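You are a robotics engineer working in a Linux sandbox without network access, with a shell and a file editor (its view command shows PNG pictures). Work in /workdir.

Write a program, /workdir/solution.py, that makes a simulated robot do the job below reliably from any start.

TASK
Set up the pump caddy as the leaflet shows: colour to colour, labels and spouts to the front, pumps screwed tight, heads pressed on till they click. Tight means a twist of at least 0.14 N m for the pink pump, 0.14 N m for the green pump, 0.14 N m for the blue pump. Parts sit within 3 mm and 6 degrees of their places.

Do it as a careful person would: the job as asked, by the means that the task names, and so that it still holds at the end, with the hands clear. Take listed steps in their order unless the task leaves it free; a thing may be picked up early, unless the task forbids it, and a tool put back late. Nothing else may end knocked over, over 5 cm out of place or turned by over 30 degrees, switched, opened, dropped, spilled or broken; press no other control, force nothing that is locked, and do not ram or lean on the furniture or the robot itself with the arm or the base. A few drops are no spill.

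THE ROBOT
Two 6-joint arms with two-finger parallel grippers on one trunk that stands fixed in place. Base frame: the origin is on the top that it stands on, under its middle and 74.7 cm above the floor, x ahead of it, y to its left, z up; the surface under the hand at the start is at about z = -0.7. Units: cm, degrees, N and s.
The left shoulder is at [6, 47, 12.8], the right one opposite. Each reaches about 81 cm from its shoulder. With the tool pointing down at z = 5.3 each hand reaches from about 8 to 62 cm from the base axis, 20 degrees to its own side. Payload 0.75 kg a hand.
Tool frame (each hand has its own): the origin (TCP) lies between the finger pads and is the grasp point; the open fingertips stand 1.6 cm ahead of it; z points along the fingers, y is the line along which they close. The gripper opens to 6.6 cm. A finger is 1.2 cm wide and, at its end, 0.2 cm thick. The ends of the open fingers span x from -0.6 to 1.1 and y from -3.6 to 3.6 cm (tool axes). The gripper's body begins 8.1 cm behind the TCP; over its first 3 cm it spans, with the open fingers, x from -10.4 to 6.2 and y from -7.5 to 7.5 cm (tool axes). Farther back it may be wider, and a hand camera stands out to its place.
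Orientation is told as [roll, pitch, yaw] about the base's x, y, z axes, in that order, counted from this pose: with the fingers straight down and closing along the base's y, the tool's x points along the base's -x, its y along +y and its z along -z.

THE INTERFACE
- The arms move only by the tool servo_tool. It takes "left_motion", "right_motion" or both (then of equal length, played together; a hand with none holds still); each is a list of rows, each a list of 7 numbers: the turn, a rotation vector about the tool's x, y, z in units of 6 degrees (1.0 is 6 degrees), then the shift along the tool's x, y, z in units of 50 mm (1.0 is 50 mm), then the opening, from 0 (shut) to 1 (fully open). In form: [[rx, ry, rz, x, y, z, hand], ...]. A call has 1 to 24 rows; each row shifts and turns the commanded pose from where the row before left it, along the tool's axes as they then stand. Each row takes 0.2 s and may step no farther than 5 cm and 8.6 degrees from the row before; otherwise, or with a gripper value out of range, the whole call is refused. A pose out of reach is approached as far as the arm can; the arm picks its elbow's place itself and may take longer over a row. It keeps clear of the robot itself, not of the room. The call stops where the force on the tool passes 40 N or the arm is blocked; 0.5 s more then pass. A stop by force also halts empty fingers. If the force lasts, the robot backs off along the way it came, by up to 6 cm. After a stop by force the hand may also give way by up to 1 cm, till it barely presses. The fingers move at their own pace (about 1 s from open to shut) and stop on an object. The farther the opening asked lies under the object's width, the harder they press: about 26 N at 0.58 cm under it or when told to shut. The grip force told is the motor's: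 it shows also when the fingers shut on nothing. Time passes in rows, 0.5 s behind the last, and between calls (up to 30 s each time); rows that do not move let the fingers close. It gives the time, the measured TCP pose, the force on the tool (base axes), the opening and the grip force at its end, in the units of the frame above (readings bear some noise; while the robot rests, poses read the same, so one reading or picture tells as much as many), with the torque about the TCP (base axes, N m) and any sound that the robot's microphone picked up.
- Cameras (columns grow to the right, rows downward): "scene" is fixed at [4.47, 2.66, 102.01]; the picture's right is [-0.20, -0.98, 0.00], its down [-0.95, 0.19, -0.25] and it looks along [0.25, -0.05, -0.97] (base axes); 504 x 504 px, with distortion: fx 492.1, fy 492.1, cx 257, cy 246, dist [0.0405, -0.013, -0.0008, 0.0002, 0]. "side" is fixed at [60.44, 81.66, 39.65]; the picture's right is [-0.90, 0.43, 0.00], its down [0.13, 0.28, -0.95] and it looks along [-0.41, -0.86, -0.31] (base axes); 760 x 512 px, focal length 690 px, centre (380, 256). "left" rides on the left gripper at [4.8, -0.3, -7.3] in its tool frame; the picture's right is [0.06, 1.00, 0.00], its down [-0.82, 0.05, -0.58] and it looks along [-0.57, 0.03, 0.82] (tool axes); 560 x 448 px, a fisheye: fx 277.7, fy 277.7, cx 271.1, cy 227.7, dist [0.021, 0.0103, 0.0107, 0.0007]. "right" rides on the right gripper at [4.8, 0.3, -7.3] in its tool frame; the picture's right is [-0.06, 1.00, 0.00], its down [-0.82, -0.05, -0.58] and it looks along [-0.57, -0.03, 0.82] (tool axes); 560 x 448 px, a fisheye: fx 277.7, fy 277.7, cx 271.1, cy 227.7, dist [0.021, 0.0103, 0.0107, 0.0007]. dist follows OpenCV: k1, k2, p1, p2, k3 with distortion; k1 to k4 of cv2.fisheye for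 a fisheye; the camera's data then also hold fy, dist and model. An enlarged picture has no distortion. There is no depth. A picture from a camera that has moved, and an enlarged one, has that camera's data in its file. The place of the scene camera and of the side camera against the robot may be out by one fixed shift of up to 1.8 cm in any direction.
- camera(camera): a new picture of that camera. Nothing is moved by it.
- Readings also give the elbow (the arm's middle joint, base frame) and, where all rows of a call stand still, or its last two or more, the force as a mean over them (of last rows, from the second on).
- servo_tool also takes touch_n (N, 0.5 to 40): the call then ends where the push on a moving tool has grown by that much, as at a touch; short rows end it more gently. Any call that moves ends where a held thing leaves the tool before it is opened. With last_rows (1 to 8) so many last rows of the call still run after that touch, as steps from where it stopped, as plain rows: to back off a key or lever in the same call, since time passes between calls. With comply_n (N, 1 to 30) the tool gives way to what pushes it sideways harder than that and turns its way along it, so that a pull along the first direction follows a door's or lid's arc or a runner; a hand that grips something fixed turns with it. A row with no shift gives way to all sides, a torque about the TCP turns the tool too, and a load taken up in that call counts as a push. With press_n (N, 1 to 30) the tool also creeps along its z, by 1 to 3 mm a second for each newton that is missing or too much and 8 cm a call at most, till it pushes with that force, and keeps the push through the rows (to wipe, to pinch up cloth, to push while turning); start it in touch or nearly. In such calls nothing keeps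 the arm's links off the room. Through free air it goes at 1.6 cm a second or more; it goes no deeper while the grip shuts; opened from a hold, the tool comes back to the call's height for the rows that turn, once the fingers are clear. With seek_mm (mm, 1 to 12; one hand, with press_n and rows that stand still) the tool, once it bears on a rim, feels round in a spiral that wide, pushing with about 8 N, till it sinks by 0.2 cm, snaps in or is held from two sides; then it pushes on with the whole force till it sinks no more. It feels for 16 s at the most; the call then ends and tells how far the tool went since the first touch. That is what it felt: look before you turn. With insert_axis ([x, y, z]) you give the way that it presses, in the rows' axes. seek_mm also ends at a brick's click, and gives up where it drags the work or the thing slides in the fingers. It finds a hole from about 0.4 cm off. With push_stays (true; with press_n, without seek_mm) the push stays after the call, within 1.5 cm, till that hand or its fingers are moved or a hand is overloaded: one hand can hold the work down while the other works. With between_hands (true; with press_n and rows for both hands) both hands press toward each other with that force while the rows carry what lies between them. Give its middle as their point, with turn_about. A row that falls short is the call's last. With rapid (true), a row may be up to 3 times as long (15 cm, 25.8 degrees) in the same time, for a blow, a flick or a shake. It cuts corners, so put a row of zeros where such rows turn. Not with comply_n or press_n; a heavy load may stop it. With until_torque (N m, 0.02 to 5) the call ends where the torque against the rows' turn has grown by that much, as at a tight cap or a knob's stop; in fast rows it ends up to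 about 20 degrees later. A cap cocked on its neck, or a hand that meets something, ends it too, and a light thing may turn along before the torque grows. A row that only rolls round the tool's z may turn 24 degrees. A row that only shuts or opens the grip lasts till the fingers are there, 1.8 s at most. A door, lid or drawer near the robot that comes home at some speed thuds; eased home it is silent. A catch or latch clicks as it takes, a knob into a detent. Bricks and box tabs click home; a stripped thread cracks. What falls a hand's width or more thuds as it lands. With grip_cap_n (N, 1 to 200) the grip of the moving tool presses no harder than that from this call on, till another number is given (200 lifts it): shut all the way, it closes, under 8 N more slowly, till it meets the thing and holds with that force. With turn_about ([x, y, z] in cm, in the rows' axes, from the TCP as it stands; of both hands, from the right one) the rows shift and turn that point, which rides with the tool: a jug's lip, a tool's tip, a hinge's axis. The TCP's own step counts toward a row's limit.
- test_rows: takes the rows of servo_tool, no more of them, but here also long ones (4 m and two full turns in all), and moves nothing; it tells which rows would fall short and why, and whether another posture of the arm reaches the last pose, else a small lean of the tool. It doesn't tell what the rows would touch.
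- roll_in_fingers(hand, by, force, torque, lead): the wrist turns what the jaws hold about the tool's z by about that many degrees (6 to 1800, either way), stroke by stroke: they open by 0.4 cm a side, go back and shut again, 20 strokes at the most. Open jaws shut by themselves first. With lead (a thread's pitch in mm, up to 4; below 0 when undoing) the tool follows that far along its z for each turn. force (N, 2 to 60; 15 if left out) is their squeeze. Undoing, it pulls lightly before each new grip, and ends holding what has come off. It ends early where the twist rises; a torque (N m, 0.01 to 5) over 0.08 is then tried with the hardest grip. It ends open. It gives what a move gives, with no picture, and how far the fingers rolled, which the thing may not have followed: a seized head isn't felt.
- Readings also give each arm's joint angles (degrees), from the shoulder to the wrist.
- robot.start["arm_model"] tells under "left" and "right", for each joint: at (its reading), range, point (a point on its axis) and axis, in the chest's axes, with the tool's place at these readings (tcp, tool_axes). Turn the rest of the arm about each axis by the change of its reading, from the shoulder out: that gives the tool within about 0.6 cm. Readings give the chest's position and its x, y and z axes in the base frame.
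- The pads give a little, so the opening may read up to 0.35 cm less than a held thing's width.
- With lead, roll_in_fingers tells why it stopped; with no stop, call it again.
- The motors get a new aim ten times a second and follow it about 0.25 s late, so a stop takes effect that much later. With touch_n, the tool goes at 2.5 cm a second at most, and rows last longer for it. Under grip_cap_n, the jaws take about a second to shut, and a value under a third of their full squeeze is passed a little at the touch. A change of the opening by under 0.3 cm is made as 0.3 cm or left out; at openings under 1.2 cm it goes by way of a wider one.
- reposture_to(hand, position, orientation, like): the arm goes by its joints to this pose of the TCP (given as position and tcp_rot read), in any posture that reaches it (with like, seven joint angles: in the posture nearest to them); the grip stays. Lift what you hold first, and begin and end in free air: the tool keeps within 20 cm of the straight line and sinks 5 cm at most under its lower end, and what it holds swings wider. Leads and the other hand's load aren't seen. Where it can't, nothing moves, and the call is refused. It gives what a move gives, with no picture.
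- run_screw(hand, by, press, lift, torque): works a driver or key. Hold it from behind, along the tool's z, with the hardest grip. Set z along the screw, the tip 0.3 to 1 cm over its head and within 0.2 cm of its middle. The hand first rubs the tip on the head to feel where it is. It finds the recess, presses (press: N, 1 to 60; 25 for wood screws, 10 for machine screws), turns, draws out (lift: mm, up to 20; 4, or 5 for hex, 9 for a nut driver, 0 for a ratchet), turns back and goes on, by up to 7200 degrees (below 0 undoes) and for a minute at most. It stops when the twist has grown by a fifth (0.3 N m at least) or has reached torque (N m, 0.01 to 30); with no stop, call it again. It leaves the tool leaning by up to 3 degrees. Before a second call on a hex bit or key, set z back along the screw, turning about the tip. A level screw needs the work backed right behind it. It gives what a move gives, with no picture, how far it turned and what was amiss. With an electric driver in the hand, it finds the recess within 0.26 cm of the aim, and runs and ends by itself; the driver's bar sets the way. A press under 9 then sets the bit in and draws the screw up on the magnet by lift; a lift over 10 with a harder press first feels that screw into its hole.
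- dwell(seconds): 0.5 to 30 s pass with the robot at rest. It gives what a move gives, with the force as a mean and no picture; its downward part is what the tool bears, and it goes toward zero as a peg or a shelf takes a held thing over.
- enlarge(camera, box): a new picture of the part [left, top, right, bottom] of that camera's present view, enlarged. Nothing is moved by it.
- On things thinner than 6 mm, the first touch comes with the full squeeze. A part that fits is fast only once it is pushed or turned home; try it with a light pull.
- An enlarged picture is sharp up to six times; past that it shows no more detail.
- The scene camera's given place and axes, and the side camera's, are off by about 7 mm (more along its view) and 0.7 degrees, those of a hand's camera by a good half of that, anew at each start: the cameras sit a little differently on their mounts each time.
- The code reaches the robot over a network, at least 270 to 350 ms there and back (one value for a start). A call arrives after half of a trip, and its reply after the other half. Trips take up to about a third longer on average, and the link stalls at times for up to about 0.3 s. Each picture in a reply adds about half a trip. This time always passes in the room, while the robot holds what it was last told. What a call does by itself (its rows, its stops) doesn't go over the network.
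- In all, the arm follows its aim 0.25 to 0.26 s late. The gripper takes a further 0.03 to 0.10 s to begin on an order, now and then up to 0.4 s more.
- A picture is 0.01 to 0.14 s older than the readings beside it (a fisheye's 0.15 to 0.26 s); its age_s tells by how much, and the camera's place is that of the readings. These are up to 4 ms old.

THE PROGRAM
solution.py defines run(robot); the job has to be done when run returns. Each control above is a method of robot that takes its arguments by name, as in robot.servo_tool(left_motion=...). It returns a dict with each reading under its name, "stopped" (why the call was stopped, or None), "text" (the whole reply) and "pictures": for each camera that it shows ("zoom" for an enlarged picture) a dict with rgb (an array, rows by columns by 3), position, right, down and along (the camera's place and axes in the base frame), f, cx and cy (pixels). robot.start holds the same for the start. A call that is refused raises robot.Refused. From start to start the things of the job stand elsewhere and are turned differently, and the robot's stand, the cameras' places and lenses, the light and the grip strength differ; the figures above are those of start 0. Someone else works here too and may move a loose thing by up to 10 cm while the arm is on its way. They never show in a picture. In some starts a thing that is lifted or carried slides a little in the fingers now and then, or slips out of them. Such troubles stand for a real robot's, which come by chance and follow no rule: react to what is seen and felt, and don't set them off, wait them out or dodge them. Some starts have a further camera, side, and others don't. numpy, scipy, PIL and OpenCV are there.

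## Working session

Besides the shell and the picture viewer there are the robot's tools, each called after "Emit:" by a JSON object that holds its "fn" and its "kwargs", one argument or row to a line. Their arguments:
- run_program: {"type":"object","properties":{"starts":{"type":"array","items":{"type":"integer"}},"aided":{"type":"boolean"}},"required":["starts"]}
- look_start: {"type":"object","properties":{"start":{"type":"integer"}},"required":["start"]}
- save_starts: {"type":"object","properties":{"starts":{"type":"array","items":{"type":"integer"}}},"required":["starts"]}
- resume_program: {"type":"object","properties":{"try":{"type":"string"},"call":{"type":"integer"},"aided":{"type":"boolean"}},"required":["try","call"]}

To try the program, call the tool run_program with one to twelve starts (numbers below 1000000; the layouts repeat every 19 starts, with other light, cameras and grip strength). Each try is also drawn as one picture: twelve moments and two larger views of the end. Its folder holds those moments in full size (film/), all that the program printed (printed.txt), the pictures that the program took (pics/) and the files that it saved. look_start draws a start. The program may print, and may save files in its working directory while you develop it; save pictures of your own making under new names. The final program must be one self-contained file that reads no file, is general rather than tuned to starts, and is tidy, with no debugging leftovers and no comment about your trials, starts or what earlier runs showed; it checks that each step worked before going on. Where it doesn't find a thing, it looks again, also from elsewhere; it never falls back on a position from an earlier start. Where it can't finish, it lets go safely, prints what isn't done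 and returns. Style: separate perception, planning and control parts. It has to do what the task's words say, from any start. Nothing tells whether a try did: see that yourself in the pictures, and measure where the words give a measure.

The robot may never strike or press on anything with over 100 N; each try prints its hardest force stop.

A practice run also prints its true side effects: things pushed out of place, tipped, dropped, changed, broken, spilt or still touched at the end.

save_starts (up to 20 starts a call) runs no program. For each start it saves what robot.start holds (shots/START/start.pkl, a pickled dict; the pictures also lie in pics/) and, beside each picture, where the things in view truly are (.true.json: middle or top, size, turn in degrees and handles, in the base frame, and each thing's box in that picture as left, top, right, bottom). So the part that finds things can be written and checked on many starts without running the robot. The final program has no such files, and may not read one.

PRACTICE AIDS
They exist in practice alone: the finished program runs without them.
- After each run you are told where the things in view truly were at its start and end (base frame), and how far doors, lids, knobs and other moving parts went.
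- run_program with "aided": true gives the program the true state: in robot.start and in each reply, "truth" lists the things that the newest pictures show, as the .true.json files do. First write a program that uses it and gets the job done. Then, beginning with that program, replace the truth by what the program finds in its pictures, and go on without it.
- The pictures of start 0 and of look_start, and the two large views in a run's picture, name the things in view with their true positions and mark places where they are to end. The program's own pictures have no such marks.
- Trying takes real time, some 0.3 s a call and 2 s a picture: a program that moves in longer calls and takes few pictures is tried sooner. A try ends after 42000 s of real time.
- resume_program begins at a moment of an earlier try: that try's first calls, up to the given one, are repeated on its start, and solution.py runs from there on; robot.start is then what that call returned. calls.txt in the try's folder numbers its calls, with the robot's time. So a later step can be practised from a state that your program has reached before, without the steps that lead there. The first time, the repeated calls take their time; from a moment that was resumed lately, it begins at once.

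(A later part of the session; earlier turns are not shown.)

Emit:
{"fn": "run_program", "kwargs": {
  "starts": [200,207,193,192,197,201,202,203,205,206,209,210]
}}

```text
start 200: the program ran to its end; ended at 1081 s after 605 calls; force stops 0; side effects: none; picture: runs/023_start200/film.png
truly, at the start (base frame, cm): pink shampoo bottle middle [42.7, 18.1, 6.0], turned -169.0 degrees; green conditioner bottle middle [32.1, 7.3, 6.0], turned -126.0 degrees; blue body wash bottle middle [22.6, 22.6, 6.0], turned 124.0 degrees; drip trough middle [41.6, -2.7, 1.8], turned -112.0 degrees; pink pump middle [17.4, -32.8, 7.0], turned -102.0 degrees; pink pump head middle [24.7, -25.3, 1.9], turned -24.0 degrees; green pump middle [31.1, -35.7, 7.0], turned -102.0 degrees; green pump head middle [17.6, -24.6, 1.9], turned -102.0 degrees; blue pump middle [24.2, -34.3, 7.0], turned -102.0 degrees; blue pump head middle [31.3, -27.6, 1.9], turned -102.0 degrees; pump caddy middle [25.7, -8.5, 2.6], turned -102.0 degrees; caddy work board middle [41.3, -11.9, 4.5], turned -102.0 degrees; caddy leaflet middle [59.1, -9.6, 14.0], turned -102.0 degrees; orange coupling middle [36.4, 31.9, 1.6], turned -110.0 degrees; green coupling middle [27.2, 33.9, 1.6], turned -110.0 degrees; inlet block middle [53.4, 32.1, 4.7], turned -102.0 degrees
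truly, at the end (base frame, cm): pink shampoo bottle middle [29.7, -2.1, 6.8], turned -104.0 degrees; green conditioner bottle middle [28.2, -9.1, 6.8], turned -104.0 degrees; blue body wash bottle middle [26.7, -16.1, 6.8], turned -102.0 degrees; drip trough middle [22.4, -7.9, 4.4], turned -102.0 degrees; pink pump middle [29.7, -2.1, 8.6], turned -74.0 degrees; pink pump head middle [28.3, -1.8, 14.3], turned -101.0 degrees; green pump middle [28.2, -9.1, 8.6], turned -53.0 degrees; green pump head middle [26.8, -8.8, 14.3], turned -101.0 degrees; blue pump middle [26.7, -16.1, 8.6], turned -36.0 degrees; blue pump head middle [25.2, -15.8, 14.3], turned -102.0 degrees; blue pyjama shorts middle [16.5, -68.8, 3.1], its own corners (two of the hem, then the upper outer ends) [[14.5, -73.2, 0.0], [26.1, -75.2, 0.0], [29.8, -64.8, 0.3], [15.7, -59.2, 0.2]], the middle of its top edge [24.4, -68.3, 0.0], 19% lying open; blue coupling middle [33.1, 38.8, 1.6], turned -110.0 degrees; green coupling middle [27.2, 33.9, 1.6], turned -110.0 degrees; pink coupling middle [42.3, 36.8, 1.6], turned -110.0 degrees; orange coupling middle [36.4, 31.9, 1.6], turned -110.0 degrees; dosing pump middle [56.8, 53.9, 6.2], turned -102.0 degrees
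The pump caddy is set up.

start 207: the program ran to its end; ended at 1188 s after 656 calls; force stops 0; side effects: none; picture: runs/023_start207/film.png
truly, at the start (base frame, cm): pink shampoo bottle middle [33.9, 20.1, 5.5], turned 11.0 degrees; green conditioner bottle middle [25.0, 27.9, 5.5], turned -19.0 degrees; blue body wash bottle middle [11.3, 26.2, 1.8], turned -25.0 degrees; drip trough middle [47.2, 1.0, 1.3], turned 82.0 degrees; pink pump middle [28.5, -23.5, 6.5], turned -88.0 degrees; pink pump head middle [33.8, -15.3, 1.4], turned -88.0 degrees; green pump middle [42.5, -23.1, 6.5], turned -88.0 degrees; green pump head middle [26.8, -15.5, 1.4], turned -88.0 degrees; blue pump middle [35.5, -23.3, 6.5], turned -88.0 degrees; blue pump head middle [40.8, -15.1, 1.4], turned -88.0 degrees; pump caddy middle [30.8, 2.1, 2.1], turned -88.0 degrees; caddy work board middle [46.8, 2.5, 4.0], turned -88.0 degrees; caddy leaflet middle [63.5, 9.0, 13.5], turned -88.0 degrees; orange coupling middle [31.5, 43.9, 1.1], turned -96.0 degrees; green coupling middle [22.1, 43.6, 1.1], turned -96.0 degrees; inlet block middle [48.0, 48.1, 4.2], turned -88.0 degrees
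truly, at the end (base frame, cm): pink shampoo bottle middle [33.2, 9.4, 6.3], turned -90.0 degrees; green conditioner bottle middle [33.5, 2.2, 6.3], turned -88.0 degrees; blue body wash bottle middle [33.6, -5.0, 6.3], turned -90.0 degrees; drip trough middle [27.2, 2.0, 3.9], turned 92.0 degrees; pink pump middle [33.2, 9.4, 8.1], turned -97.0 degrees; pink pump head middle [31.7, 9.3, 13.9], turned -88.0 degrees; green pump middle [33.5, 2.2, 8.1], turned -59.0 degrees; green pump head middle [32.0, 2.1, 13.8], turned -89.0 degrees; blue pump middle [33.6, -5.0, 8.1], turned -66.0 degrees; blue pump head middle [32.1, -5.0, 13.8], turned -88.0 degrees; blue coupling middle [26.7, 49.8, 1.1], turned -96.0 degrees; blue pyjama shorts middle [36.2, -58.7, 2.7], its own corners (two of the hem, then the upper outer ends) [[35.3, -63.5, -0.5], [47.1, -62.6, -0.5], [48.2, -51.6, -0.2], [33.2, -49.5, -0.3]], the middle of its top edge [43.8, -56.3, -0.5], 19% lying open; pink coupling middle [36.1, 50.0, 1.1], turned -96.0 degrees; green coupling middle [22.1, 43.6, 1.1], turned -96.0 degrees; orange coupling middle [31.5, 43.9, 1.1], turned -96.0 degrees; inlet block middle [48.0, 48.1, 4.2], turned -88.0 degrees
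Setback: the trough is not where it was.
The pump caddy is set up.

start 193: the program ran to its end; ended at 1056 s after 597 calls; force stops 0; side effects: none; picture: runs/023_start193/film.png
truly, at the start (base frame, cm): pink shampoo bottle middle [13.3, 18.5, 4.9], turned 164.0 degrees; green conditioner bottle middle [43.5, -5.1, 5.8], turned 44.0 degrees; blue body wash bottle middle [44.0, 27.1, 5.8], turned -84.0 degrees; drip trough middle [42.9, 12.1, 1.6], turned 89.0 degrees; pink pump middle [24.8, -27.8, 6.8], turned -91.0 degrees; pink pump head middle [29.7, -18.1, 1.7], turned 156.0 degrees; green pump middle [38.8, -27.9, 6.8], turned -91.0 degrees; green pump head middle [23.4, -19.8, 1.7], turned -91.0 degrees; blue pump middle [31.8, -27.8, 6.8], turned -91.0 degrees; blue pump head middle [37.4, -19.9, 1.7], turned -91.0 degrees; pump caddy middle [28.1, -2.3, 2.4], turned -91.0 degrees; caddy work board middle [44.1, -2.5, 4.3], turned -91.0 degrees; caddy leaflet middle [61.0, 3.4, 13.8], turned -91.0 degrees; blue pyjama shorts middle [31.2, -63.2, 3.0], its own corners (two of the hem, then the upper outer ends) [[30.1, -68.0, -0.2], [42.0, -67.5, -0.2], [43.4, -56.7, 0.1], [28.5, -53.9, 0.0]], the middle of its top edge [38.9, -61.2, -0.2], 19% lying open; orange coupling middle [30.4, 39.4, 1.4], turned -99.0 degrees; green coupling middle [21.0, 39.5, 1.4], turned -99.0 degrees
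truly, at the end (base frame, cm): pink shampoo bottle middle [30.7, 4.8, 6.6], turned -92.0 degrees; green conditioner bottle middle [30.7, -2.3, 6.6], turned -92.0 degrees; blue body wash bottle middle [30.6, -9.5, 6.6], turned -93.0 degrees; drip trough middle [24.6, -2.3, 4.2], turned 89.0 degrees; pink pump middle [30.7, 4.8, 8.4], turned -89.0 degrees; pink pump head middle [29.3, 4.9, 14.1], turned -91.0 degrees; green pump middle [30.7, -2.3, 8.4], turned -65.0 degrees; green pump head middle [29.2, -2.3, 14.2], turned -90.0 degrees; blue pump middle [30.6, -9.5, 8.4], turned -50.0 degrees; blue pump head middle [29.1, -9.5, 14.1], turned -91.0 degrees; blue pyjama shorts middle [31.2, -63.2, 3.0], its own corners (two of the hem, then the upper outer ends) [[30.1, -68.0, -0.2], [42.0, -67.5, -0.2], [43.4, -56.7, 0.1], [28.5, -53.9, 0.0]], the middle of its top edge [38.9, -61.2, -0.2], 19% lying open; blue coupling middle [25.7, 45.5, 1.4], turned -99.0 degrees; pink coupling middle [35.1, 45.4, 1.4], turned -99.0 degrees; dosing pump middle [45.9, 65.0, 6.0], turned -91.0 degrees; orange coupling middle [30.4, 39.4, 1.4], turned -99.0 degrees; green coupling middle [21.0, 39.5, 1.4], turned -99.0 degrees
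The pump caddy is set up.

start 192: the program ran to its end; ended at 1357 s after 681 calls; force stops 0; side effects: none; picture: runs/023_start192/film.png
truly, at the start (base frame, cm): pink shampoo bottle middle [49.3, 18.7, 6.0], turned 6.0 degrees; green conditioner bottle middle [20.2, 16.7, 6.0], turned 150.0 degrees; blue body wash bottle middle [41.4, 16.7, 6.0], turned 76.0 degrees; drip trough middle [42.8, -6.3, 1.7], turned -94.0 degrees; pink pump middle [23.5, -30.4, 6.9], turned -94.0 degrees; pink pump head middle [29.6, -22.9, 1.9], turned -94.0 degrees; green pump middle [37.5, -31.5, 6.9], turned -94.0 degrees; green pump head middle [22.6, -22.4, 1.9], turned -94.0 degrees; blue pump middle [30.5, -31.0, 6.9], turned -94.0 degrees; blue pump head middle [38.1, -21.4, 1.9], turned 134.0 degrees; pump caddy middle [28.4, -5.2, 2.5], turned -94.0 degrees; caddy work board middle [44.3, -6.4, 4.5], turned -94.0 degrees; caddy leaflet middle [61.6, -1.7, 14.0], turned -94.0 degrees; orange coupling middle [33.4, 36.2, 1.5], turned -102.0 degrees; green coupling middle [24.0, 36.9, 1.5], turned -102.0 degrees; inlet block middle [50.2, 38.8, 4.6], turned -94.0 degrees
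truly, at the end (base frame, cm): pink shampoo bottle middle [31.5, 1.8, 6.8], turned -96.0 degrees; green conditioner bottle middle [31.0, -5.4, 6.8], turned -94.0 degrees; blue body wash bottle middle [30.4, -12.6, 6.8], turned -96.0 degrees; drip trough middle [24.9, -4.9, 4.3], turned -94.0 degrees; pink pump middle [31.5, 1.8, 8.6], turned -94.0 degrees; pink pump head middle [25.8, 0.9, 5.7], turned -25.0 degrees; green pump middle [31.0, -5.4, 8.6], turned -80.0 degrees; green pump head middle [29.6, -5.3, 14.3], turned -94.0 degrees; blue pump middle [30.4, -12.6, 8.6], turned -72.0 degrees; blue pump head middle [29.0, -12.5, 14.3], turned -95.0 degrees; blue pyjama shorts middle [27.6, -66.3, 3.1], its own corners (two of the hem, then the upper outer ends) [[26.2, -70.9, -0.1], [38.0, -71.2, 0.0], [40.2, -60.5, 0.3], [25.5, -56.8, 0.1]], the middle of its top edge [35.4, -64.7, 0.0], 19% lying open; blue coupling middle [29.2, 42.6, 1.5], turned -102.0 degrees; pink coupling middle [38.5, 41.9, 1.5], turned -102.0 degrees; green coupling middle [24.0, 36.9, 1.5], turned -102.0 degrees; orange coupling middle [33.4, 36.2, 1.5], turned -102.0 degrees; doser work board middle [49.5, 62.4, 2.8], turned -94.0 degrees
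Setback: the pink head is not where it was.
Setback: no arm can bring the pink head to its place.
Setback: no arm can bring the pink head to its place.
Setback: no arm can bring the pink head to its place.
Setback: no arm can bring the pink head to its place.
Setback: no arm can bring the pink head to its place.
Setback: no arm can bring the pink head to its place.
Setback: no arm can bring the pink head to its place.
Setback: no arm can bring the pink head to its place.
Setback: no arm can bring the pink head to its place.
Not done: pink head.

start 197: the program ran to its end; ended at 1114 s after 621 calls; force stops 0; side effects: none; picture: runs/023_start197/film.png
truly, at the start (base frame, cm): pink shampoo bottle middle [45.6, 13.7, 6.1], turned 2.0 degrees; green conditioner bottle middle [22.2, 23.2, 6.1], turned -179.0 degrees; blue body wash bottle middle [38.5, 12.1, 6.1], turned 75.0 degrees; drip trough middle [41.5, -4.7, 1.9], turned -94.0 degrees; pink pump middle [22.2, -28.9, 7.1], turned -94.0 degrees; pink pump head middle [28.3, -21.3, 2.0], turned -94.0 degrees; green pump middle [36.2, -29.9, 7.1], turned -94.0 degrees; green pump head middle [21.3, -20.8, 2.0], turned -94.0 degrees; blue pump middle [29.2, -29.4, 7.1], turned -94.0 degrees; blue pump head middle [36.3, -20.3, 2.0], turned 117.0 degrees; pump caddy middle [27.0, -3.6, 2.7], turned -94.0 degrees; caddy work board middle [43.0, -4.8, 4.6], turned -94.0 degrees; caddy leaflet middle [60.2, 0.0, 14.1], turned -94.0 degrees; blue pyjama shorts middle [26.5, -64.7, 3.2], its own corners (two of the hem, then the upper outer ends) [[25.1, -69.3, 0.1], [36.9, -69.6, 0.1], [39.1, -58.8, 0.4], [24.3, -55.2, 0.3]], the middle of its top edge [34.2, -63.1, 0.1], 19% lying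 open; orange coupling middle [31.8, 37.9, 1.7], turned -102.0 degrees; green coupling middle [22.4, 38.5, 1.7], turned -102.0 degrees
truly, at the end (base frame, cm): pink shampoo bottle middle [30.1, 3.3, 6.9], turned -94.0 degrees; green conditioner bottle middle [29.6, -3.8, 6.9], turned -95.0 degrees; blue body wash bottle middle [29.1, -11.0, 6.9], turned -96.0 degrees; drip trough middle [23.6, -3.4, 4.5], turned -94.0 degrees; pink pump middle [30.1, 3.3, 8.7], turned -66.0 degrees; pink pump head middle [28.7, 3.4, 14.4], turned -94.0 degrees; green pump middle [29.6, -3.8, 8.7], turned -99.0 degrees; green pump head middle [28.1, -3.7, 14.3], turned -94.0 degrees; blue pump middle [29.1, -11.0, 8.7], turned -70.0 degrees; blue pump head middle [27.7, -10.9, 14.4], turned -94.0 degrees; blue pyjama shorts middle [26.5, -64.7, 3.2], its own corners (two of the hem, then the upper outer ends) [[25.1, -69.3, 0.1], [36.9, -69.6, 0.1], [39.1, -58.8, 0.4], [24.3, -55.2, 0.3]], the middle of its top edge [34.2, -63.1, 0.1], 19% lying open; blue coupling middle [27.5, 44.2, 1.7], turned -102.0 degrees; pink coupling middle [36.9, 43.5, 1.7], turned -102.0 degrees; green coupling middle [22.4, 38.5, 1.7], turned -102.0 degrees; orange coupling middle [31.8, 37.9, 1.7], turned -102.0 degrees; doser work board middle [47.8, 64.1, 2.9], turned -94.0 degrees
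The pump caddy is set up.

start 201: the program ran to its end; ended at 1427 s after 658 calls; force stops 0; side effects: none; picture: runs/023_start201/film.png
truly, at the start (base frame, cm): pink shampoo bottle middle [36.6, 21.2, 6.1], turned 107.0 degrees; green conditioner bottle middle [46.9, 13.6, 6.1], turned -100.0 degrees; blue body wash bottle middle [26.4, 24.1, 6.1], turned 152.0 degrees; drip trough middle [45.9, -14.4, 1.9], turned 77.0 degrees; pink pump middle [25.2, -29.9, 7.1], turned -91.0 degrees; pink pump head middle [31.0, -21.5, 2.0], turned 177.0 degrees; green pump middle [39.2, -30.0, 7.1], turned -91.0 degrees; green pump head middle [23.5, -23.0, 2.0], turned 38.0 degrees; blue pump middle [32.2, -29.9, 7.1], turned -91.0 degrees; blue pump head middle [37.8, -22.0, 2.0], turned -91.0 degrees; pump caddy middle [28.4, -4.4, 2.7], turned -91.0 degrees; caddy work board middle [44.4, -4.5, 4.6], turned -91.0 degrees; caddy leaflet middle [61.4, 1.3, 14.1], turned -91.0 degrees; orange coupling middle [30.7, 37.3, 1.7], turned -99.0 degrees; green coupling middle [21.3, 37.4, 1.7], turned -99.0 degrees; inlet block middle [47.3, 40.9, 4.8], turned -91.0 degrees
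truly, at the end (base frame, cm): pink shampoo bottle middle [31.0, 2.7, 6.9], turned -91.0 degrees; green conditioner bottle middle [31.0, -4.4, 6.9], turned -91.0 degrees; blue body wash bottle middle [30.9, -11.6, 6.9], turned -91.0 degrees; drip trough middle [24.9, -4.3, 4.5], turned 89.0 degrees; pink pump middle [31.0, 2.7, 8.7], turned -76.0 degrees; pink pump head middle [24.1, -2.8, 5.2], turned -20.0 degrees; green pump middle [31.0, -4.4, 8.7], turned -48.0 degrees; green pump head middle [29.6, -4.4, 14.5], turned -91.0 degrees; blue pump middle [30.9, -11.6, 8.7], turned -36.0 degrees; blue pump head middle [29.4, -11.6, 14.2], turned -90.0 degrees; blue pyjama shorts middle [31.5, -65.3, 3.3], its own corners (two of the hem, then the upper outer ends) [[30.5, -70.1, 0.1], [42.3, -69.6, 0.1], [43.8, -58.7, 0.4], [28.8, -56.0, 0.3]], the middle of its top edge [39.2, -63.3, 0.1], 19% lying open; blue coupling middle [26.1, 43.4, 1.7], turned -99.0 degrees; pink coupling middle [35.5, 43.3, 1.7], turned -99.0 degrees; orange coupling middle [30.7, 37.3, 1.7], turned -99.0 degrees; green coupling middle [21.3, 37.4, 1.7], turned -99.0 degrees; inlet block middle [47.3, 40.9, 4.8], turned -91.0 degrees
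Setback: the pink head is not where it was.
Setback: no arm can bring the pink head to its place.
Setback: no arm can bring the pink head to its place.
Setback: no arm can bring the pink head to its place.
Setback: no arm can bring the pink head to its place.
Setback: no arm can bring the pink head to its place.
Setback: no arm can bring the pink head to its place.
Setback: no arm can bring the pink head to its place.
Setback: no arm can bring the pink head to its place.
Setback: no arm can bring the pink head to its place.
Not done: pink head.

start 202: the program ran to its end; ended at 1124 s after 624 calls; force stops 0; side effects: none; picture: runs/023_start202/film.png
truly, at the start (base frame, cm): pink shampoo bottle middle [50.6, 20.2, 5.7], turned 33.0 degrees; green conditioner bottle middle [21.4, 17.0, 5.7], turned -12.0 degrees; blue body wash bottle middle [46.3, 5.9, 5.7], turned -61.0 degrees; drip trough middle [45.9, -7.4, 1.4], turned 67.0 degrees; pink pump middle [23.8, -31.4, 6.6], turned -96.0 degrees; pink pump head middle [29.9, -24.5, 1.6], turned 140.0 degrees; green pump middle [37.7, -32.8, 6.6], turned -96.0 degrees; green pump head middle [23.1, -23.3, 1.6], turned -96.0 degrees; blue pump middle [30.8, -32.1, 6.6], turned -96.0 degrees; blue pump head middle [37.0, -24.7, 1.6], turned -96.0 degrees; pump caddy middle [29.3, -6.3, 2.2], turned -96.0 degrees; caddy work board middle [45.2, -7.9, 4.2], turned -96.0 degrees; caddy leaflet middle [62.6, -3.6, 13.7], turned -96.0 degrees; orange coupling middle [35.2, 35.0, 1.2], turned -104.0 degrees; green coupling middle [25.9, 36.0, 1.2], turned -104.0 degrees; inlet block middle [52.1, 37.2, 4.3], turned -96.0 degrees
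truly, at the end (base frame, cm): pink shampoo bottle middle [32.6, 0.6, 6.5], turned -97.0 degrees; green conditioner bottle middle [31.8, -6.6, 6.5], turned -97.0 degrees; blue body wash bottle middle [31.1, -13.8, 6.5], turned -97.0 degrees; drip trough middle [25.9, -6.1, 4.0], turned 84.0 degrees; pink pump middle [32.6, 0.6, 8.3], turned -79.0 degrees; pink pump head middle [31.1, 0.7, 13.9], turned -96.0 degrees; green pump middle [31.8, -6.6, 8.3], turned -71.0 degrees; green pump head middle [30.3, -6.4, 14.1], turned -95.0 degrees; blue pump middle [31.1, -13.8, 8.3], turned -78.0 degrees; blue pump head middle [29.7, -13.6, 14.0], turned -95.0 degrees; blue pyjama shorts middle [27.0, -67.3, 2.8], its own corners (two of the hem, then the upper outer ends) [[25.5, -72.0, -0.4], [37.3, -72.5, -0.4], [39.8, -61.8, 0.0], [25.2, -57.8, -0.2]], the middle of its top edge [34.9, -65.9, -0.4], 19% lying open; blue coupling middle [31.1, 41.5, 1.2], turned -104.0 degrees; green coupling middle [25.9, 36.0, 1.2], turned -104.0 degrees; pink coupling middle [40.5, 40.6, 1.2], turned -104.0 degrees; orange coupling middle [35.2, 35.0, 1.2], turned -104.0 degrees; dosing pump middle [53.0, 59.2, 5.9], turned -96.0 degrees
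The pump caddy is set up.

start 203: the program ran to its end; ended at 1076 s after 587 calls; force stops 0; side effects: none; picture: runs/023_start203/film.png
truly, at the start (base frame, cm): pink shampoo bottle middle [12.4, 13.8, 4.7], turned -119.0 degrees; green conditioner bottle middle [39.8, 17.0, 5.6], turned -2.0 degrees; blue body wash bottle middle [35.8, 8.9, 5.6], turned -44.0 degrees; drip trough middle [36.9, -14.9, 1.4], turned -86.0 degrees; pink pump middle [14.9, -32.9, 6.6], turned -104.0 degrees; pink pump head middle [22.2, -26.5, 1.5], turned -104.0 degrees; green pump middle [28.4, -36.4, 6.6], turned -104.0 degrees; green pump head middle [15.4, -24.8, 1.5], turned -104.0 degrees; blue pump middle [21.7, -34.7, 6.6], turned -104.0 degrees; blue pump head middle [29.0, -28.2, 1.5], turned -104.0 degrees; blue coupling middle [32.9, 38.0, 1.2], turned -112.0 degrees; pink coupling middle [42.0, 35.8, 1.2], turned -112.0 degrees; dosing pump middle [57.1, 52.3, 5.8], turned -104.0 degrees; orange coupling middle [36.0, 31.1, 1.2], turned -112.0 degrees; inlet block middle [53.0, 30.7, 4.3], turned -104.0 degrees; green coupling middle [26.9, 33.4, 1.2], turned -112.0 degrees
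truly, at the end (base frame, cm): pink shampoo bottle middle [28.2, -2.6, 6.4], turned -106.0 degrees; green conditioner bottle middle [26.4, -9.6, 6.4], turned -105.0 degrees; blue body wash bottle middle [24.7, -16.6, 6.4], turned -104.0 degrees; drip trough middle [20.6, -8.0, 4.0], turned -104.0 degrees; pink pump middle [28.2, -2.6, 8.2], turned -94.0 degrees; pink pump head middle [26.8, -2.3, 13.9], turned -104.0 degrees; green pump middle [26.4, -9.6, 8.2], turned -81.0 degrees; green pump head middle [25.0, -9.3, 13.8], turned -104.0 degrees; blue pump middle [24.7, -16.6, 8.2], turned -74.0 degrees; blue pump head middle [23.2, -16.3, 13.8], turned -104.0 degrees; blue pyjama shorts middle [12.7, -68.9, 2.7], its own corners (two of the hem, then the upper outer ends) [[10.6, -73.3, -0.4], [22.2, -75.6, -0.4], [26.2, -65.4, -0.1], [12.3, -59.2, -0.2]], the middle of its top edge [20.7, -68.7, -0.4], 19% lying open; blue coupling middle [32.9, 38.0, 1.2], turned -112.0 degrees; green coupling middle [26.9, 33.4, 1.2], turned -112.0 degrees; pink coupling middle [42.0, 35.8, 1.2], turned -112.0 degrees; orange coupling middle [36.0, 31.1, 1.2], turned -112.0 degrees; dosing pump middle [57.1, 52.3, 5.8], turned -104.0 degrees
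Setback: the left arm was stopped on its way: stopped in row 11 (left hand): the held thing left the tool; the commanded pose is now the measured one.
The pump caddy is set up.

start 205: the program ran to its end; ended at 1071 s after 591 calls; force stops 0; side effects: none; picture: runs/023_start205/film.png
truly, at the start (base frame, cm): pink shampoo bottle middle [42.6, 5.3, 5.7], turned 132.0 degrees; green conditioner bottle middle [40.9, 17.7, 5.7], turned 51.0 degrees; blue body wash bottle middle [20.9, 19.4, 5.7], turned -69.0 degrees; drip trough middle [39.6, -21.3, 1.5], turned -110.0 degrees; pink pump middle [16.0, -33.1, 6.7], turned -99.0 degrees; pink pump head middle [22.7, -26.1, 1.6], turned -99.0 degrees; green pump middle [29.8, -35.3, 6.7], turned -99.0 degrees; green pump head middle [15.8, -25.0, 1.6], turned -99.0 degrees; blue pump middle [22.9, -34.2, 6.7], turned -99.0 degrees; blue pump head middle [29.6, -27.2, 1.6], turned -99.0 degrees; dosing pump middle [50.7, 55.5, 5.9], turned -99.0 degrees; pink coupling middle [37.1, 37.7, 1.3], turned -107.0 degrees; inlet block middle [48.4, 33.6, 4.4], turned -99.0 degrees; blue coupling middle [27.8, 39.2, 1.3], turned -107.0 degrees; orange coupling middle [31.5, 32.5, 1.3], turned -107.0 degrees; doser work board middle [49.7, 57.2, 2.5], turned -99.0 degrees
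truly, at the end (base frame, cm): pink shampoo bottle middle [26.7, -1.7, 6.5], turned -101.0 degrees; green conditioner bottle middle [25.6, -8.8, 6.5], turned -101.0 degrees; blue body wash bottle middle [24.4, -15.9, 6.5], turned -100.0 degrees; drip trough middle [19.6, -8.0, 4.1], turned -99.0 degrees; pink pump middle [26.7, -1.7, 8.3], turned -69.0 degrees; pink pump head middle [25.2, -1.5, 14.0], turned -99.0 degrees; green pump middle [25.6, -8.8, 8.3], turned -62.0 degrees; green pump head middle [24.1, -8.6, 14.1], turned -99.0 degrees; blue pump middle [24.4, -15.9, 8.3], turned -59.0 degrees; blue pump head middle [22.9, -15.6, 14.0], turned -99.0 degrees; blue pyjama shorts middle [17.1, -69.1, 2.9], its own corners (two of the hem, then the upper outer ends) [[15.3, -73.7, -0.3], [27.0, -75.0, -0.3], [30.1, -64.4, 0.0], [15.8, -59.5, -0.1]], the middle of its top edge [25.0, -68.2, -0.3], 19% lying open; blue coupling middle [27.8, 39.2, 1.3], turned -107.0 degrees; dosing pump middle [50.7, 55.5, 5.9], turned -99.0 degrees; pink coupling middle [37.1, 37.7, 1.3], turned -107.0 degrees; green coupling middle [22.2, 34.0, 1.3], turned -107.0 degrees; orange coupling middle [31.5, 32.5, 1.3], turned -107.0 degrees
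The pump caddy is set up.

start 206: the program ran to its end; ended at 1088 s after 589 calls; force stops 0; side effects: none; picture: runs/023_start206/film.png
truly, at the start (base frame, cm): pink shampoo bottle middle [46.3, 19.4, 5.4], turned -174.0 degrees; green conditioner bottle middle [43.4, 9.2, 5.4], turned -144.0 degrees; blue body wash bottle middle [28.9, 9.3, 5.4], turned 141.0 degrees; drip trough middle [41.5, -7.8, 1.1], turned 105.0 degrees; pink pump middle [21.5, -32.4, 6.3], turned -99.0 degrees; pink pump head middle [28.3, -25.4, 1.3], turned -99.0 degrees; green pump middle [35.4, -34.7, 6.3], turned -99.0 degrees; green pump head middle [21.4, -24.3, 1.3], turned -99.0 degrees; blue pump middle [28.4, -33.5, 6.3], turned -99.0 degrees; blue pump head middle [36.9, -28.0, 1.3], turned 74.0 degrees; blue coupling middle [33.7, 39.8, 0.9], turned -107.0 degrees; pink coupling middle [42.9, 38.3, 0.9], turned -107.0 degrees; orange coupling middle [37.3, 33.2, 0.9], turned -107.0 degrees; dosing pump middle [56.6, 56.1, 5.6], turned -99.0 degrees; inlet block middle [54.3, 34.2, 4.0], turned -99.0 degrees; green coupling middle [28.1, 34.7, 0.9], turned -107.0 degrees
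truly, at the end (base frame, cm): pink shampoo bottle middle [32.3, -1.0, 6.2], turned -101.0 degrees; green conditioner bottle middle [31.2, -8.2, 6.2], turned -101.0 degrees; blue body wash bottle middle [30.0, -15.3, 6.2], turned -100.0 degrees; drip trough middle [25.2, -7.2, 3.7], turned 81.0 degrees; pink pump middle [32.3, -1.0, 8.0], turned -60.0 degrees; pink pump head middle [30.9, -0.8, 13.7], turned -99.0 degrees; green pump middle [31.2, -8.2, 8.0], turned -92.0 degrees; green pump head middle [29.7, -7.9, 13.7], turned -99.0 degrees; blue pump middle [30.0, -15.3, 8.0], turned -60.0 degrees; blue pump head middle [28.6, -15.1, 13.8], turned -99.0 degrees; blue pyjama shorts middle [22.4, -68.4, 2.5], its own corners (two of the hem, then the upper outer ends) [[20.6, -73.0, -0.6], [32.4, -74.3, -0.6], [35.5, -63.8, -0.3], [21.2, -58.8, -0.5]], the middle of its top edge [30.3, -67.6, -0.6], 19% lying open; blue coupling middle [33.7, 39.8, 0.9], turned -107.0 degrees; green coupling middle [28.1, 34.7, 0.9], turned -107.0 degrees; pink coupling middle [42.9, 38.3, 0.9], turned -107.0 degrees; orange coupling middle [37.3, 33.2, 0.9], turned -107.0 degrees; dosing pump middle [56.6, 56.1, 5.6], turned -99.0 degrees
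The pump caddy is set up.

start 209: the program ran to its end; ended at 1204 s after 646 calls; force stops 0; side effects: none; picture: runs/023_start209/film.png
truly, at the start (base frame, cm): pink shampoo bottle middle [31.1, 24.8, 5.4], turned -28.0 degrees; green conditioner bottle middle [39.6, 11.2, 5.4], turned -67.0 degrees; blue body wash bottle middle [42.5, 31.8, 2.6], turned 99.0 degrees; drip trough middle [43.8, -5.8, 1.2], turned -99.0 degrees; pink pump middle [22.7, -28.5, 6.4], turned -99.0 degrees; pink pump head middle [29.3, -21.4, 1.3], turned -99.0 degrees; green pump middle [36.5, -30.5, 6.4], turned -99.0 degrees; green pump head middle [22.4, -20.3, 1.3], turned -99.0 degrees; blue pump middle [29.6, -29.5, 6.4], turned -99.0 degrees; blue pump head middle [36.2, -22.4, 1.3], turned -99.0 degrees; pump caddy middle [29.4, -3.7, 2.0], turned -99.0 degrees; caddy work board middle [45.2, -6.1, 3.9], turned -99.0 degrees; caddy leaflet middle [62.8, -2.6, 13.4], turned -99.0 degrees; orange coupling middle [37.5, 37.3, 1.0], turned -106.0 degrees; green coupling middle [28.2, 38.7, 1.0], turned -106.0 degrees; inlet block middle [54.4, 38.6, 4.1], turned -99.0 degrees
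truly, at the end (base frame, cm): pink shampoo bottle middle [33.0, 3.0, 6.2], turned -100.0 degrees; green conditioner bottle middle [32.0, -4.1, 6.2], turned -100.0 degrees; blue body wash bottle middle [31.0, -11.2, 6.2], turned -98.0 degrees; drip trough middle [25.9, -3.3, 3.8], turned -99.0 degrees; pink pump middle [33.0, 3.0, 8.0], turned -81.0 degrees; pink pump head middle [31.6, 3.3, 13.7], turned -99.0 degrees; green pump middle [32.0, -4.1, 8.0], turned -75.0 degrees; green pump head middle [30.6, -3.9, 13.7], turned -98.0 degrees; blue pump middle [31.0, -11.2, 8.0], turned -102.0 degrees; blue pump head middle [29.5, -10.9, 13.7], turned -98.0 degrees; blue pyjama shorts middle [24.1, -64.5, 2.6], its own corners (two of the hem, then the upper outer ends) [[22.4, -69.0, -0.6], [34.1, -70.2, -0.6], [37.1, -59.6, -0.3], [22.7, -54.9, -0.4]], the middle of its top edge [32.0, -63.5, -0.6], 19% lying open; blue coupling middle [33.7, 43.9, 1.0], turned -107.0 degrees; green coupling middle [28.2, 38.7, 1.0], turned -107.0 degrees; pink coupling middle [43.0, 42.5, 1.0], turned -107.0 degrees; orange coupling middle [37.5, 37.3, 1.0], turned -107.0 degrees; inlet block middle [54.4, 38.6, 4.1], turned -99.0 degrees
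The pump caddy is set up.

start 210: the program ran to its end; ended at 1059 s after 582 calls; force stops 0; side effects: none; picture: runs/023_start210/film.png
truly, at the start (base frame, cm): pink shampoo bottle middle [38.1, -11.4, 6.1], turned -149.0 degrees; green conditioner bottle middle [9.0, 14.1, 5.2], turned -112.0 degrees; blue body wash bottle middle [35.8, 30.9, 3.3], turned -22.0 degrees; drip trough middle [39.5, 2.1, 1.8], turned 57.0 degrees; pink pump middle [19.5, -31.0, 7.0], turned -94.0 degrees; pink pump head middle [25.5, -23.4, 2.0], turned -94.0 degrees; green pump middle [33.5, -31.9, 7.0], turned -94.0 degrees; green pump head middle [18.5, -23.0, 2.0], turned -94.0 degrees; blue pump middle [26.5, -31.5, 7.0], turned -94.0 degrees; blue pump head middle [32.5, -23.9, 2.0], turned -94.0 degrees; pump caddy middle [24.1, -5.8, 2.6], turned -94.0 degrees; caddy work board middle [40.1, -6.8, 4.6], turned -94.0 degrees; caddy leaflet middle [57.3, -1.9, 14.1], turned -94.0 degrees; blue pyjama shorts middle [23.9, -66.8, 3.2], its own corners (two of the hem, then the upper outer ends) [[22.6, -71.5, 0.1], [34.4, -71.7, 0.1], [36.5, -60.9, 0.4], [21.7, -57.4, 0.2]], the middle of its top edge [31.7, -65.2, 0.1], 19% lying open; orange coupling middle [28.7, 35.8, 1.6], turned -102.0 degrees; green coupling middle [19.3, 36.4, 1.6], turned -102.0 degrees
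truly, at the end (base frame, cm): pink shampoo bottle middle [27.2, 1.3, 6.9], turned -95.0 degrees; green conditioner bottle middle [26.7, -6.0, 6.9], turned -95.0 degrees; blue body wash bottle middle [26.3, -13.1, 6.9], turned -95.0 degrees; drip trough middle [20.7, -5.7, 4.4], turned 86.0 degrees; pink pump middle [27.2, 1.3, 8.7], turned -87.0 degrees; pink pump head middle [25.8, 1.3, 14.4], turned -93.0 degrees; green pump middle [26.7, -6.0, 8.7], turned -42.0 degrees; green pump head middle [25.2, -5.9, 14.3], turned -94.0 degrees; blue pump middle [26.3, -13.1, 8.7], turned -50.0 degrees; blue pump head middle [24.8, -13.0, 14.3], turned -94.0 degrees; blue pyjama shorts middle [23.9, -66.8, 3.2], its own corners (two of the hem, then the upper outer ends) [[22.6, -71.5, 0.1], [34.4, -71.7, 0.1], [36.5, -60.9, 0.4], [21.7, -57.4, 0.2]], the middle of its top edge [31.7, -65.2, 0.1], 19% lying open; dosing pump middle [45.7, 60.5, 6.3], turned -94.0 degrees; blue coupling middle [24.4, 42.0, 1.6], turned -102.0 degrees; pink coupling middle [33.8, 41.4, 1.6], turned -102.0 degrees; orange coupling middle [28.7, 35.8, 1.6], turned -102.0 degrees; green coupling middle [19.3, 36.4, 1.6], turned -102.0 degrees
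The pump caddy is set up.
```

```bash
cd /workdir; for s in 192 201; do echo == $s; awk '/LEG pink head/{f=1} f' runs/023_start$s/log.txt | head -60 | cut -c1-200; done
```

```text
== 192
[475 836] LEG pink head right lean -15 at [ 0.00  0.00  1.75] cost 2.40 True [-7.13  2.67 12.40]
[477 842] fix right sup 0.96 n 65 [ 0.05  0.04 -0.00  0.02 -0.08 -0.02]
[477 842] measure pink head sup 0.91 n 63 [ 0.02  0.02  0.09  0.00 -0.01 -0.17] at [ 17.54   4.07   0.06]
[479 844] fix right sup 0.99 n 55 [ 0.01 -0.02  0.03 -0.00 -0.00  0.03]
[479 844] measure pink head sup 0.95 n 70 [ 0.02 -0.01  0.01 -0.03  0.02  0.06] at [ 17.55   4.06   0.07]
[480 847] push left [ 0.13 -0.13  0.01  0.01  0.01  0.32] F [-0.1, 0.6, 3.6] w 3.71
[481 848] push left [ 0.15 -0.09  0.12 -0.17 -0.11  0.02] F [-0.4, 2.4, 4.2] w 3.71
[482 850] settled 1 [-0.04  0.02  0.19  0.12  0.37  0.17]
[483 851] gripped pink head 2.36 28.6
[484 851] measure pink head sup 0.77 n 73 [ 0.04 -0.04 -0.04 -0.37  0.11 -0.31] at [ 17.60   4.05   0.03]
[484 851] measure pink head sup 0.76 n 73 [ 0.05 -0.08 -0.03 -1.01  0.16 -0.55] at [ 17.61   4.02   0.05]
[484 851] fix right sup 1.00 n 25 [ 0.03  0.00  0.01  0.03 -0.00  0.04]
[487 858] measure pink head sup 0.86 n 83 [ 0.01 -0.03  0.01 -0.29 -0.11 -0.09] at [-3.07  2.63 15.55]
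[487 858] fix right sup 0.79 n 111 [ 0.00  0.01 -0.01  0.01 -0.06  0.01]
[487 858] measure pink pump sup 0.97 n 28 [-0.06 -0.01 -0.01  0.01 -0.02  0.00] at [-7.19  2.65 10.09]
[489 861] measure pink head sup 0.00 n 33 [ 0.00  0.01 -0.01  0.12 -0.02  0.03] at [-7.22  2.73 14.54]
[489 861] measure pink head sup 0.00 n 34 [ 0.00  0.04 -0.02  0.70 -0.07  0.54] at [-7.22  2.76 14.53]
[489 861] fix right sup 0.83 n 108 [-0.01  0.01 -0.01  0.02  0.01 -0.08]
[493 867] settled 3 [-0.05  0.01 -0.02  0.03  0.09 -0.02]
[494 869] push left [-0.02 -0.00 -0.32 -0.19 -0.42 -0.09] F [6.6, 16.6, 4.7] w 2.36
[495 871] press 4 left [ 0.06  0.19 -0.26  0.92  0.12 -0.25] F [-1.6, -4.3, 3.8] give [-0.00  0.47  0.31  1.03  0.05  0.01] 
[495 871] sunk to [-0.05 -0.23  0.88] of 0.62
[499 875] fix right sup 0.81 n 106 [-0.01  0.02  0.01  0.02 -0.04 -0.03]
[499 875] measure pink head sup 0.00 n 10 [-0.01  0.05 -0.01 -0.00 -0.00  0.07] at [-7.24  2.16 15.22]
[499 875] measure pink head sup 0.00 n 7 [-0.30  0.03  0.01  0.00  0.00  0.69] at [-7.54  2.14 15.23]
[499 875] measure pink head sup 0.00 n 8 [ 0.09 -0.00  0.02  0.03 -0.31 -0.37] at [-7.14  2.11 15.25]
[499 875] along? pink head None
[501 877] fix right sup 0.84 n 104 [-0.01 -0.01  0.01 -0.03  0.01 -0.01]
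[501 877] measure pink head sup 0.00 n 1 [ 0.08  0.03  0.00 -0.00  0.01 -0.20] at [-7.16  2.48 13.62]
[501 877] measure pink head sup 0.83 n 19 [-0.04 -1.46 -0.11 -0.01 -0.02  1.34] at [-7.29  0.98 13.51]
[501 877] measure pink head sup 0.00 n 0 [ 0.03  0.01  0.00 -0.00  0.05 -0.13] at [-7.21  2.45 13.62]
[501 877] inserted pink head False False [-7.29  0.98 13.51]
[501 877] LEG pink head left lean -15 at [ 0.00  0.00  1.75] cost 0.21 True [-7.19  2.65 12.40]
[506 891] fix left sup 0.91 n 106 [-0.01  0.01  0.01  0.01 -0.04 -0.02]
[506 891] measure pink head sup 0.76 n 13 [-0.09 -0.05 -0.03  0.01 -0.01  0.23] at [-7.38  0.93 13.48]
[506 891] measure pink head sup 0.00 n 12 [-0.11 -0.06 -0.02  0.00 -0.01  0.18] at [-7.39  0.93 13.49]
[506 891] measure pink head sup 0.81 n 13 [-0.04  0.04 -0.12  0.62 -2.53  0.18] at [-7.33  1.02 13.39]
[508 894] fix left sup 0.88 n 111 [-0.02  0.00  0.00 -0.01 -0.01 -0.04]
[508 894] measure pink head sup 0.68 n 15 [-0.03  0.05 -0.00 -0.00 -0.01  0.05] at [-7.40  0.98 13.48]
[508 894] measure pink head sup 0.00 n 11 [ 0.03  0.05 -0.02 -0.01 -0.00 -0.27] at [-7.34  0.98 13.46]
[508 894] measure pink head sup 0.73 n 16 [ 0.03  0.30 -0.36 -2.80  0.58 -0.03] at [-7.35  1.23 13.13]
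[509 896] push left [-0.12  0.14 -0.15  0.01 -0.10  0.08] F [0.9, -2.2, 4.2] w 3.74
[510 898] push left [-0.13  0.02 -0.13 -0.05  0.04  0.02] F [0.0, -3.1, 4.6] w 3.74
[511 899] settled 1 [-0.03  0.03 -0.08  0.00 -0.24 -0.14]
[512 900] gripped pink head 2.36 28.8
[513 900] measure pink head sup 0.00 n 12 [ 0.01  0.01 -0.00  0.02 -0.01  0.01] at [-7.39  0.98 13.48]
[513 900] measure pink head sup 0.00 n 12 [-0.01  0.22 -0.15  2.30 -0.05  0.38] at [-7.42  1.19 13.33]
[513 900] fix left sup 0.88 n 115 [-0.02  0.01 -0.00  0.02  0.03 -0.05]
[516 905] measure pink head sup 0.00 n 32 [-0.02  0.05 -0.03 -0.00  0.07 -0.34] at [-11.09   2.76  15.58]
[516 905] measure pink head sup 0.77 n 57 [-0.06  1.45 -0.92 16.07 -0.13  2.29] at [-11.13   4.17  14.69]
[516 905] fix left sup 0.81 n 84 [-0.01  0.00 -0.00  0.01 -0.01 -0.03]
[516 905] measure pink pump sup 0.97 n 28 [-0.03  0.01 -0.05 -0.01 -0.04  0.00] at [-7.22  2.67 10.05]
[518 907] measure pink head sup 0.00 n 19 [-0.00  0.01 -0.01 -0.00  0.00  0.04] at [-7.23  2.69 14.39]
[518 907] measure pink head sup 0.00 n 24 [ 0.00 -0.15  0.34  3.20 -0.13 -1.36] at [-7.23  2.53 14.73]
[518 907] fix left sup 0.87 n 102 [-0.03  0.01  0.03 -0.03 -0.02  0.01]
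[519 909] settled 0 [ 0.02 -0.02 -0.08 -0.08  0.25  0.01]
[520 911] push left [-0.07 -0.04 -0.20 -0.09  0.30 -0.05] F [5.1, -7.7, 5.0] w 2.36
[520 911] sunk to [ 0.09  0.05  0.82] of 0.62
[524 915] fix left sup 0.85 n 95 [ 0.01 -0.01 -0.01 -0.01 -0.04  0.00]
[524 915] measure pink head sup 0.00 n 5 [-0.09 -0.30 -0.00  0.03 -0.01 -0.35] at [-7.12  2.43 15.11]
== 201
[461 882] LEG pink head right lean -15 at [ 0.00  0.00  1.75] cost 1.76 True [-7.05  2.66 12.46]
[464 890] fix right sup 0.95 n 5 [-0.03 -0.01 -0.00 -0.01  0.02  0.02]
[464 890] measure pink head sup 0.95 n 62 [ 0.00 -0.01  0.04 -0.03  0.02  0.20] at [ 18.59   2.72   0.05]
[466 893] fix right sup 0.84 n 4 [-0.02 -0.00 -0.00 -0.00  0.00  0.01]
[466 893] measure pink head sup 0.97 n 71 [-0.01 -0.00  0.03 -0.05  0.04  0.03] at [ 18.58   2.72   0.07]
[467 896] push left [ 0.04 -0.06  0.07 -0.16 -0.01  0.06] F [-0.5, 0.5, 3.7] w 3.7
[468 897] push left [ 0.01 -0.04  0.09 -0.24 -0.01  0.25] F [0.8, 0.7, 3.1] w 3.7
[468 897] settled 0 [ 0.01 -0.04  0.09 -0.24 -0.01  0.25]
[469 899] gripped pink head 2.34 29.1
[470 899] measure pink head sup 0.93 n 74 [-0.01  0.01 -0.08 -0.17  0.22  0.42] at [ 18.57   2.74   0.01]
[470 899] fix right sup 0.89 n 4 [ 0.01 -0.01 -0.01 -0.01 -0.02  0.02]
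[474 908] measure pink head sup 0.91 n 48 [ 0.00 -0.02  0.00 -0.12 -0.11 -0.19] at [-3.72  4.86 15.27]
[474 908] fix right sup 0.76 n 41 [-0.01  0.01  0.01  0.02  0.02 -0.05]
[474 908] measure pink pump sup 0.88 n 15 [-0.03 -0.03  0.02  0.02  0.01  0.01] at [-7.08  2.63 10.18]
[476 911] measure pink head sup 0.91 n 49 [-0.01  0.02 -0.02 -0.02 -0.03  0.08] at [-7.00  2.66 14.52]
[476 911] fix right sup 0.77 n 42 [-0.00  0.01 -0.01  0.00  0.02 -0.01]
[477 913] settled 0 [ 0.02  0.01 -0.05 -0.12 -0.29  0.17]
[478 915] push left [ 0.06 -0.03 -0.23 -0.13 -0.12 -0.13] F [1.1, 1.9, 5.5] w 2.34
[479 917] press 4 left [-0.09  0.09 -0.07  0.18  0.35 -0.13] F [-2.0, -6.5, 2.9] give [-0.01  0.48  0.35  0.59  0.28 -0.05] 
[479 917] sunk to [ 0.10 -0.10  0.69] of 0.62
[483 921] fix right sup 0.74 n 43 [ 0.01  0.00 -0.00 -0.02 -0.01  0.00]
[483 921] measure pink head sup 0.00 n 5 [ 0.12  0.00 -0.02  0.00  0.01  0.27] at [-6.74  2.23 14.89]
[483 921] measure pink head sup 0.00 n 11 [ 0.40 -0.54 -0.03  0.01  0.01 12.89] at [-6.46  1.69 14.88]
[483 921] measure pink head sup 0.00 n 6 [-0.11 -0.20 -0.17  0.46  1.80  3.39] at [-6.98  2.03 14.74]
[483 921] along? pink head None
[485 924] fix right sup 0.78 n 49 [-0.00  0.01  0.01  0.02 -0.01 -0.03]
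[485 924] measure pink head sup 0.00 n 0 [ 0.02  0.01 -0.00 -0.00  0.00 -0.05] at [-7.03  2.65 13.42]
[485 924] measure pink head sup 0.68 n 26 [ 0.35 -1.46  0.04  0.02  0.00  7.16] at [-6.70  1.17 13.45]
[485 924] measure pink head sup 0.00 n 1 [ 0.08 -0.03 -0.05  0.33  0.19  0.78] at [-6.97  2.61 13.37]
[485 924] inserted pink head False False [-6.70  1.17 13.45]
[485 924] LEG pink head left lean -15 at [ 0.00  0.00  1.75] cost 0.27 True [-7.08  2.63 12.46]
[490 939] fix left sup 0.76 n 94 [-0.00  0.01 -0.02  0.02  0.03  0.02]
[490 939] measure pink head sup 0.82 n 14 [-0.23 -0.22 -0.06  0.02 -0.02  0.70] at [-6.93  0.96 13.40]
[490 939] measure pink head sup 0.00 n 12 [-0.25 -0.25 -0.02  0.01 -0.01  1.10] at [-6.95  0.92 13.44]
[492 941] fix left sup 0.72 n 92 [-0.01 -0.00  0.02 -0.01 -0.03 -0.05]
[492 941] measure pink head sup 0.70 n 14 [-0.03  0.03 -0.01 -0.00 -0.01  0.04] at [-6.96  0.98 13.39]
[492 941] measure pink head sup 0.00 n 12 [ 0.00  0.04 -0.02 -0.00 -0.01  0.30] at [-6.93  1.00 13.38]
[492 941] measure pink head sup 0.74 n 14 [ 0.03  0.11 -0.11 -0.51 -2.67  0.16] at [-6.90  1.06 13.29]
[493 944] push left [-0.02 -0.05 -0.08  0.03  0.23  0.09] F [-0.5, -0.5, 3.6] w 3.75
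[494 946] push left [-0.04 -0.06 -0.10  0.06  0.25  0.08] F [-0.3, -0.9, 3.1] w 3.75
[494 946] settled 0 [-0.04 -0.06 -0.10  0.06  0.25  0.08]
[495 947] gripped pink head 2.34 28.7
[496 947] measure pink head sup 0.00 n 15 [ 0.02  0.05  0.03  0.04 -0.01  0.02] at [-6.93  1.03 13.40]
[496 947] measure pink head sup 0.00 n 12 [-0.06  0.20 -0.07  1.99  0.51 -0.49] at [-7.00  1.18 13.30]
[496 947] fix left sup 0.74 n 98 [-0.01 -0.00 -0.02  0.01  0.01  0.07]
[499 952] measure pink head sup 0.00 n 22 [ 0.06  0.03  0.08  0.09 -0.12  0.17] at [-10.89   2.57  15.60]
[499 952] measure pink head sup 0.66 n 46 [-0.11  1.37 -0.86 13.30  2.21 -8.94] at [-11.06   3.91  14.67]
[499 952] fix left sup 0.76 n 96 [ 0.02  0.00 -0.00  0.00 -0.06 -0.01]
[499 952] measure pink pump sup 0.93 n 25 [-0.06 -0.02 -0.10  0.01 -0.05  0.00] at [-7.14  2.60 10.06]
[501 955] measure pink head sup 0.00 n 20 [ 0.00  0.01 -0.01  0.04 -0.00 -0.11] at [-7.18  2.55 14.67]
[501 955] measure pink head sup 0.00 n 20 [-0.00  0.07 -0.01  2.45  0.34 -0.29] at [-7.19  2.61 14.67]
[501 955] fix left sup 0.86 n 92 [-0.01  0.00  0.01 -0.02  0.06  0.04]
[502 957] settled 0 [ 0.02  0.04 -0.02  0.18  0.26 -0.11]
[503 959] push left [-0.05 -0.08 -0.41 -0.20  0.32  0.03] F [2.9, -5.2, 3.5] w 2.34
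[504 960] press 4 left [-0.03  0.21  0.10  0.69 -0.41  0.16] F [-5.6, 9.8, -1.8] give [-0.00  0.44  0.30  0.25 -0.01  0.01] 
[504 960] sunk to [ 0.00 -0.25  0.52] of 0.62
[508 965] fix left sup 0.86 n 89 [-0.00  0.01  0.00  0.00  0.01  0.04]
[508 965] measure pink head sup 0.00 n 6 [ 0.06 -0.31 -0.01  0.03  0.00  0.29] at [-7.03  2.09 14.59]
[508 965] measure pink head sup 0.00 n 7 [ 0.15 -0.32 -0.00  0.00  0.00 -0.84] at [-6.93  2.09 14.59]
[508 965] measure pink head sup 0.00 n 7 [ 0.14 -0.29 -0.01  0.83  0.20 -1.07] at [-6.95  2.11 14.59]
```

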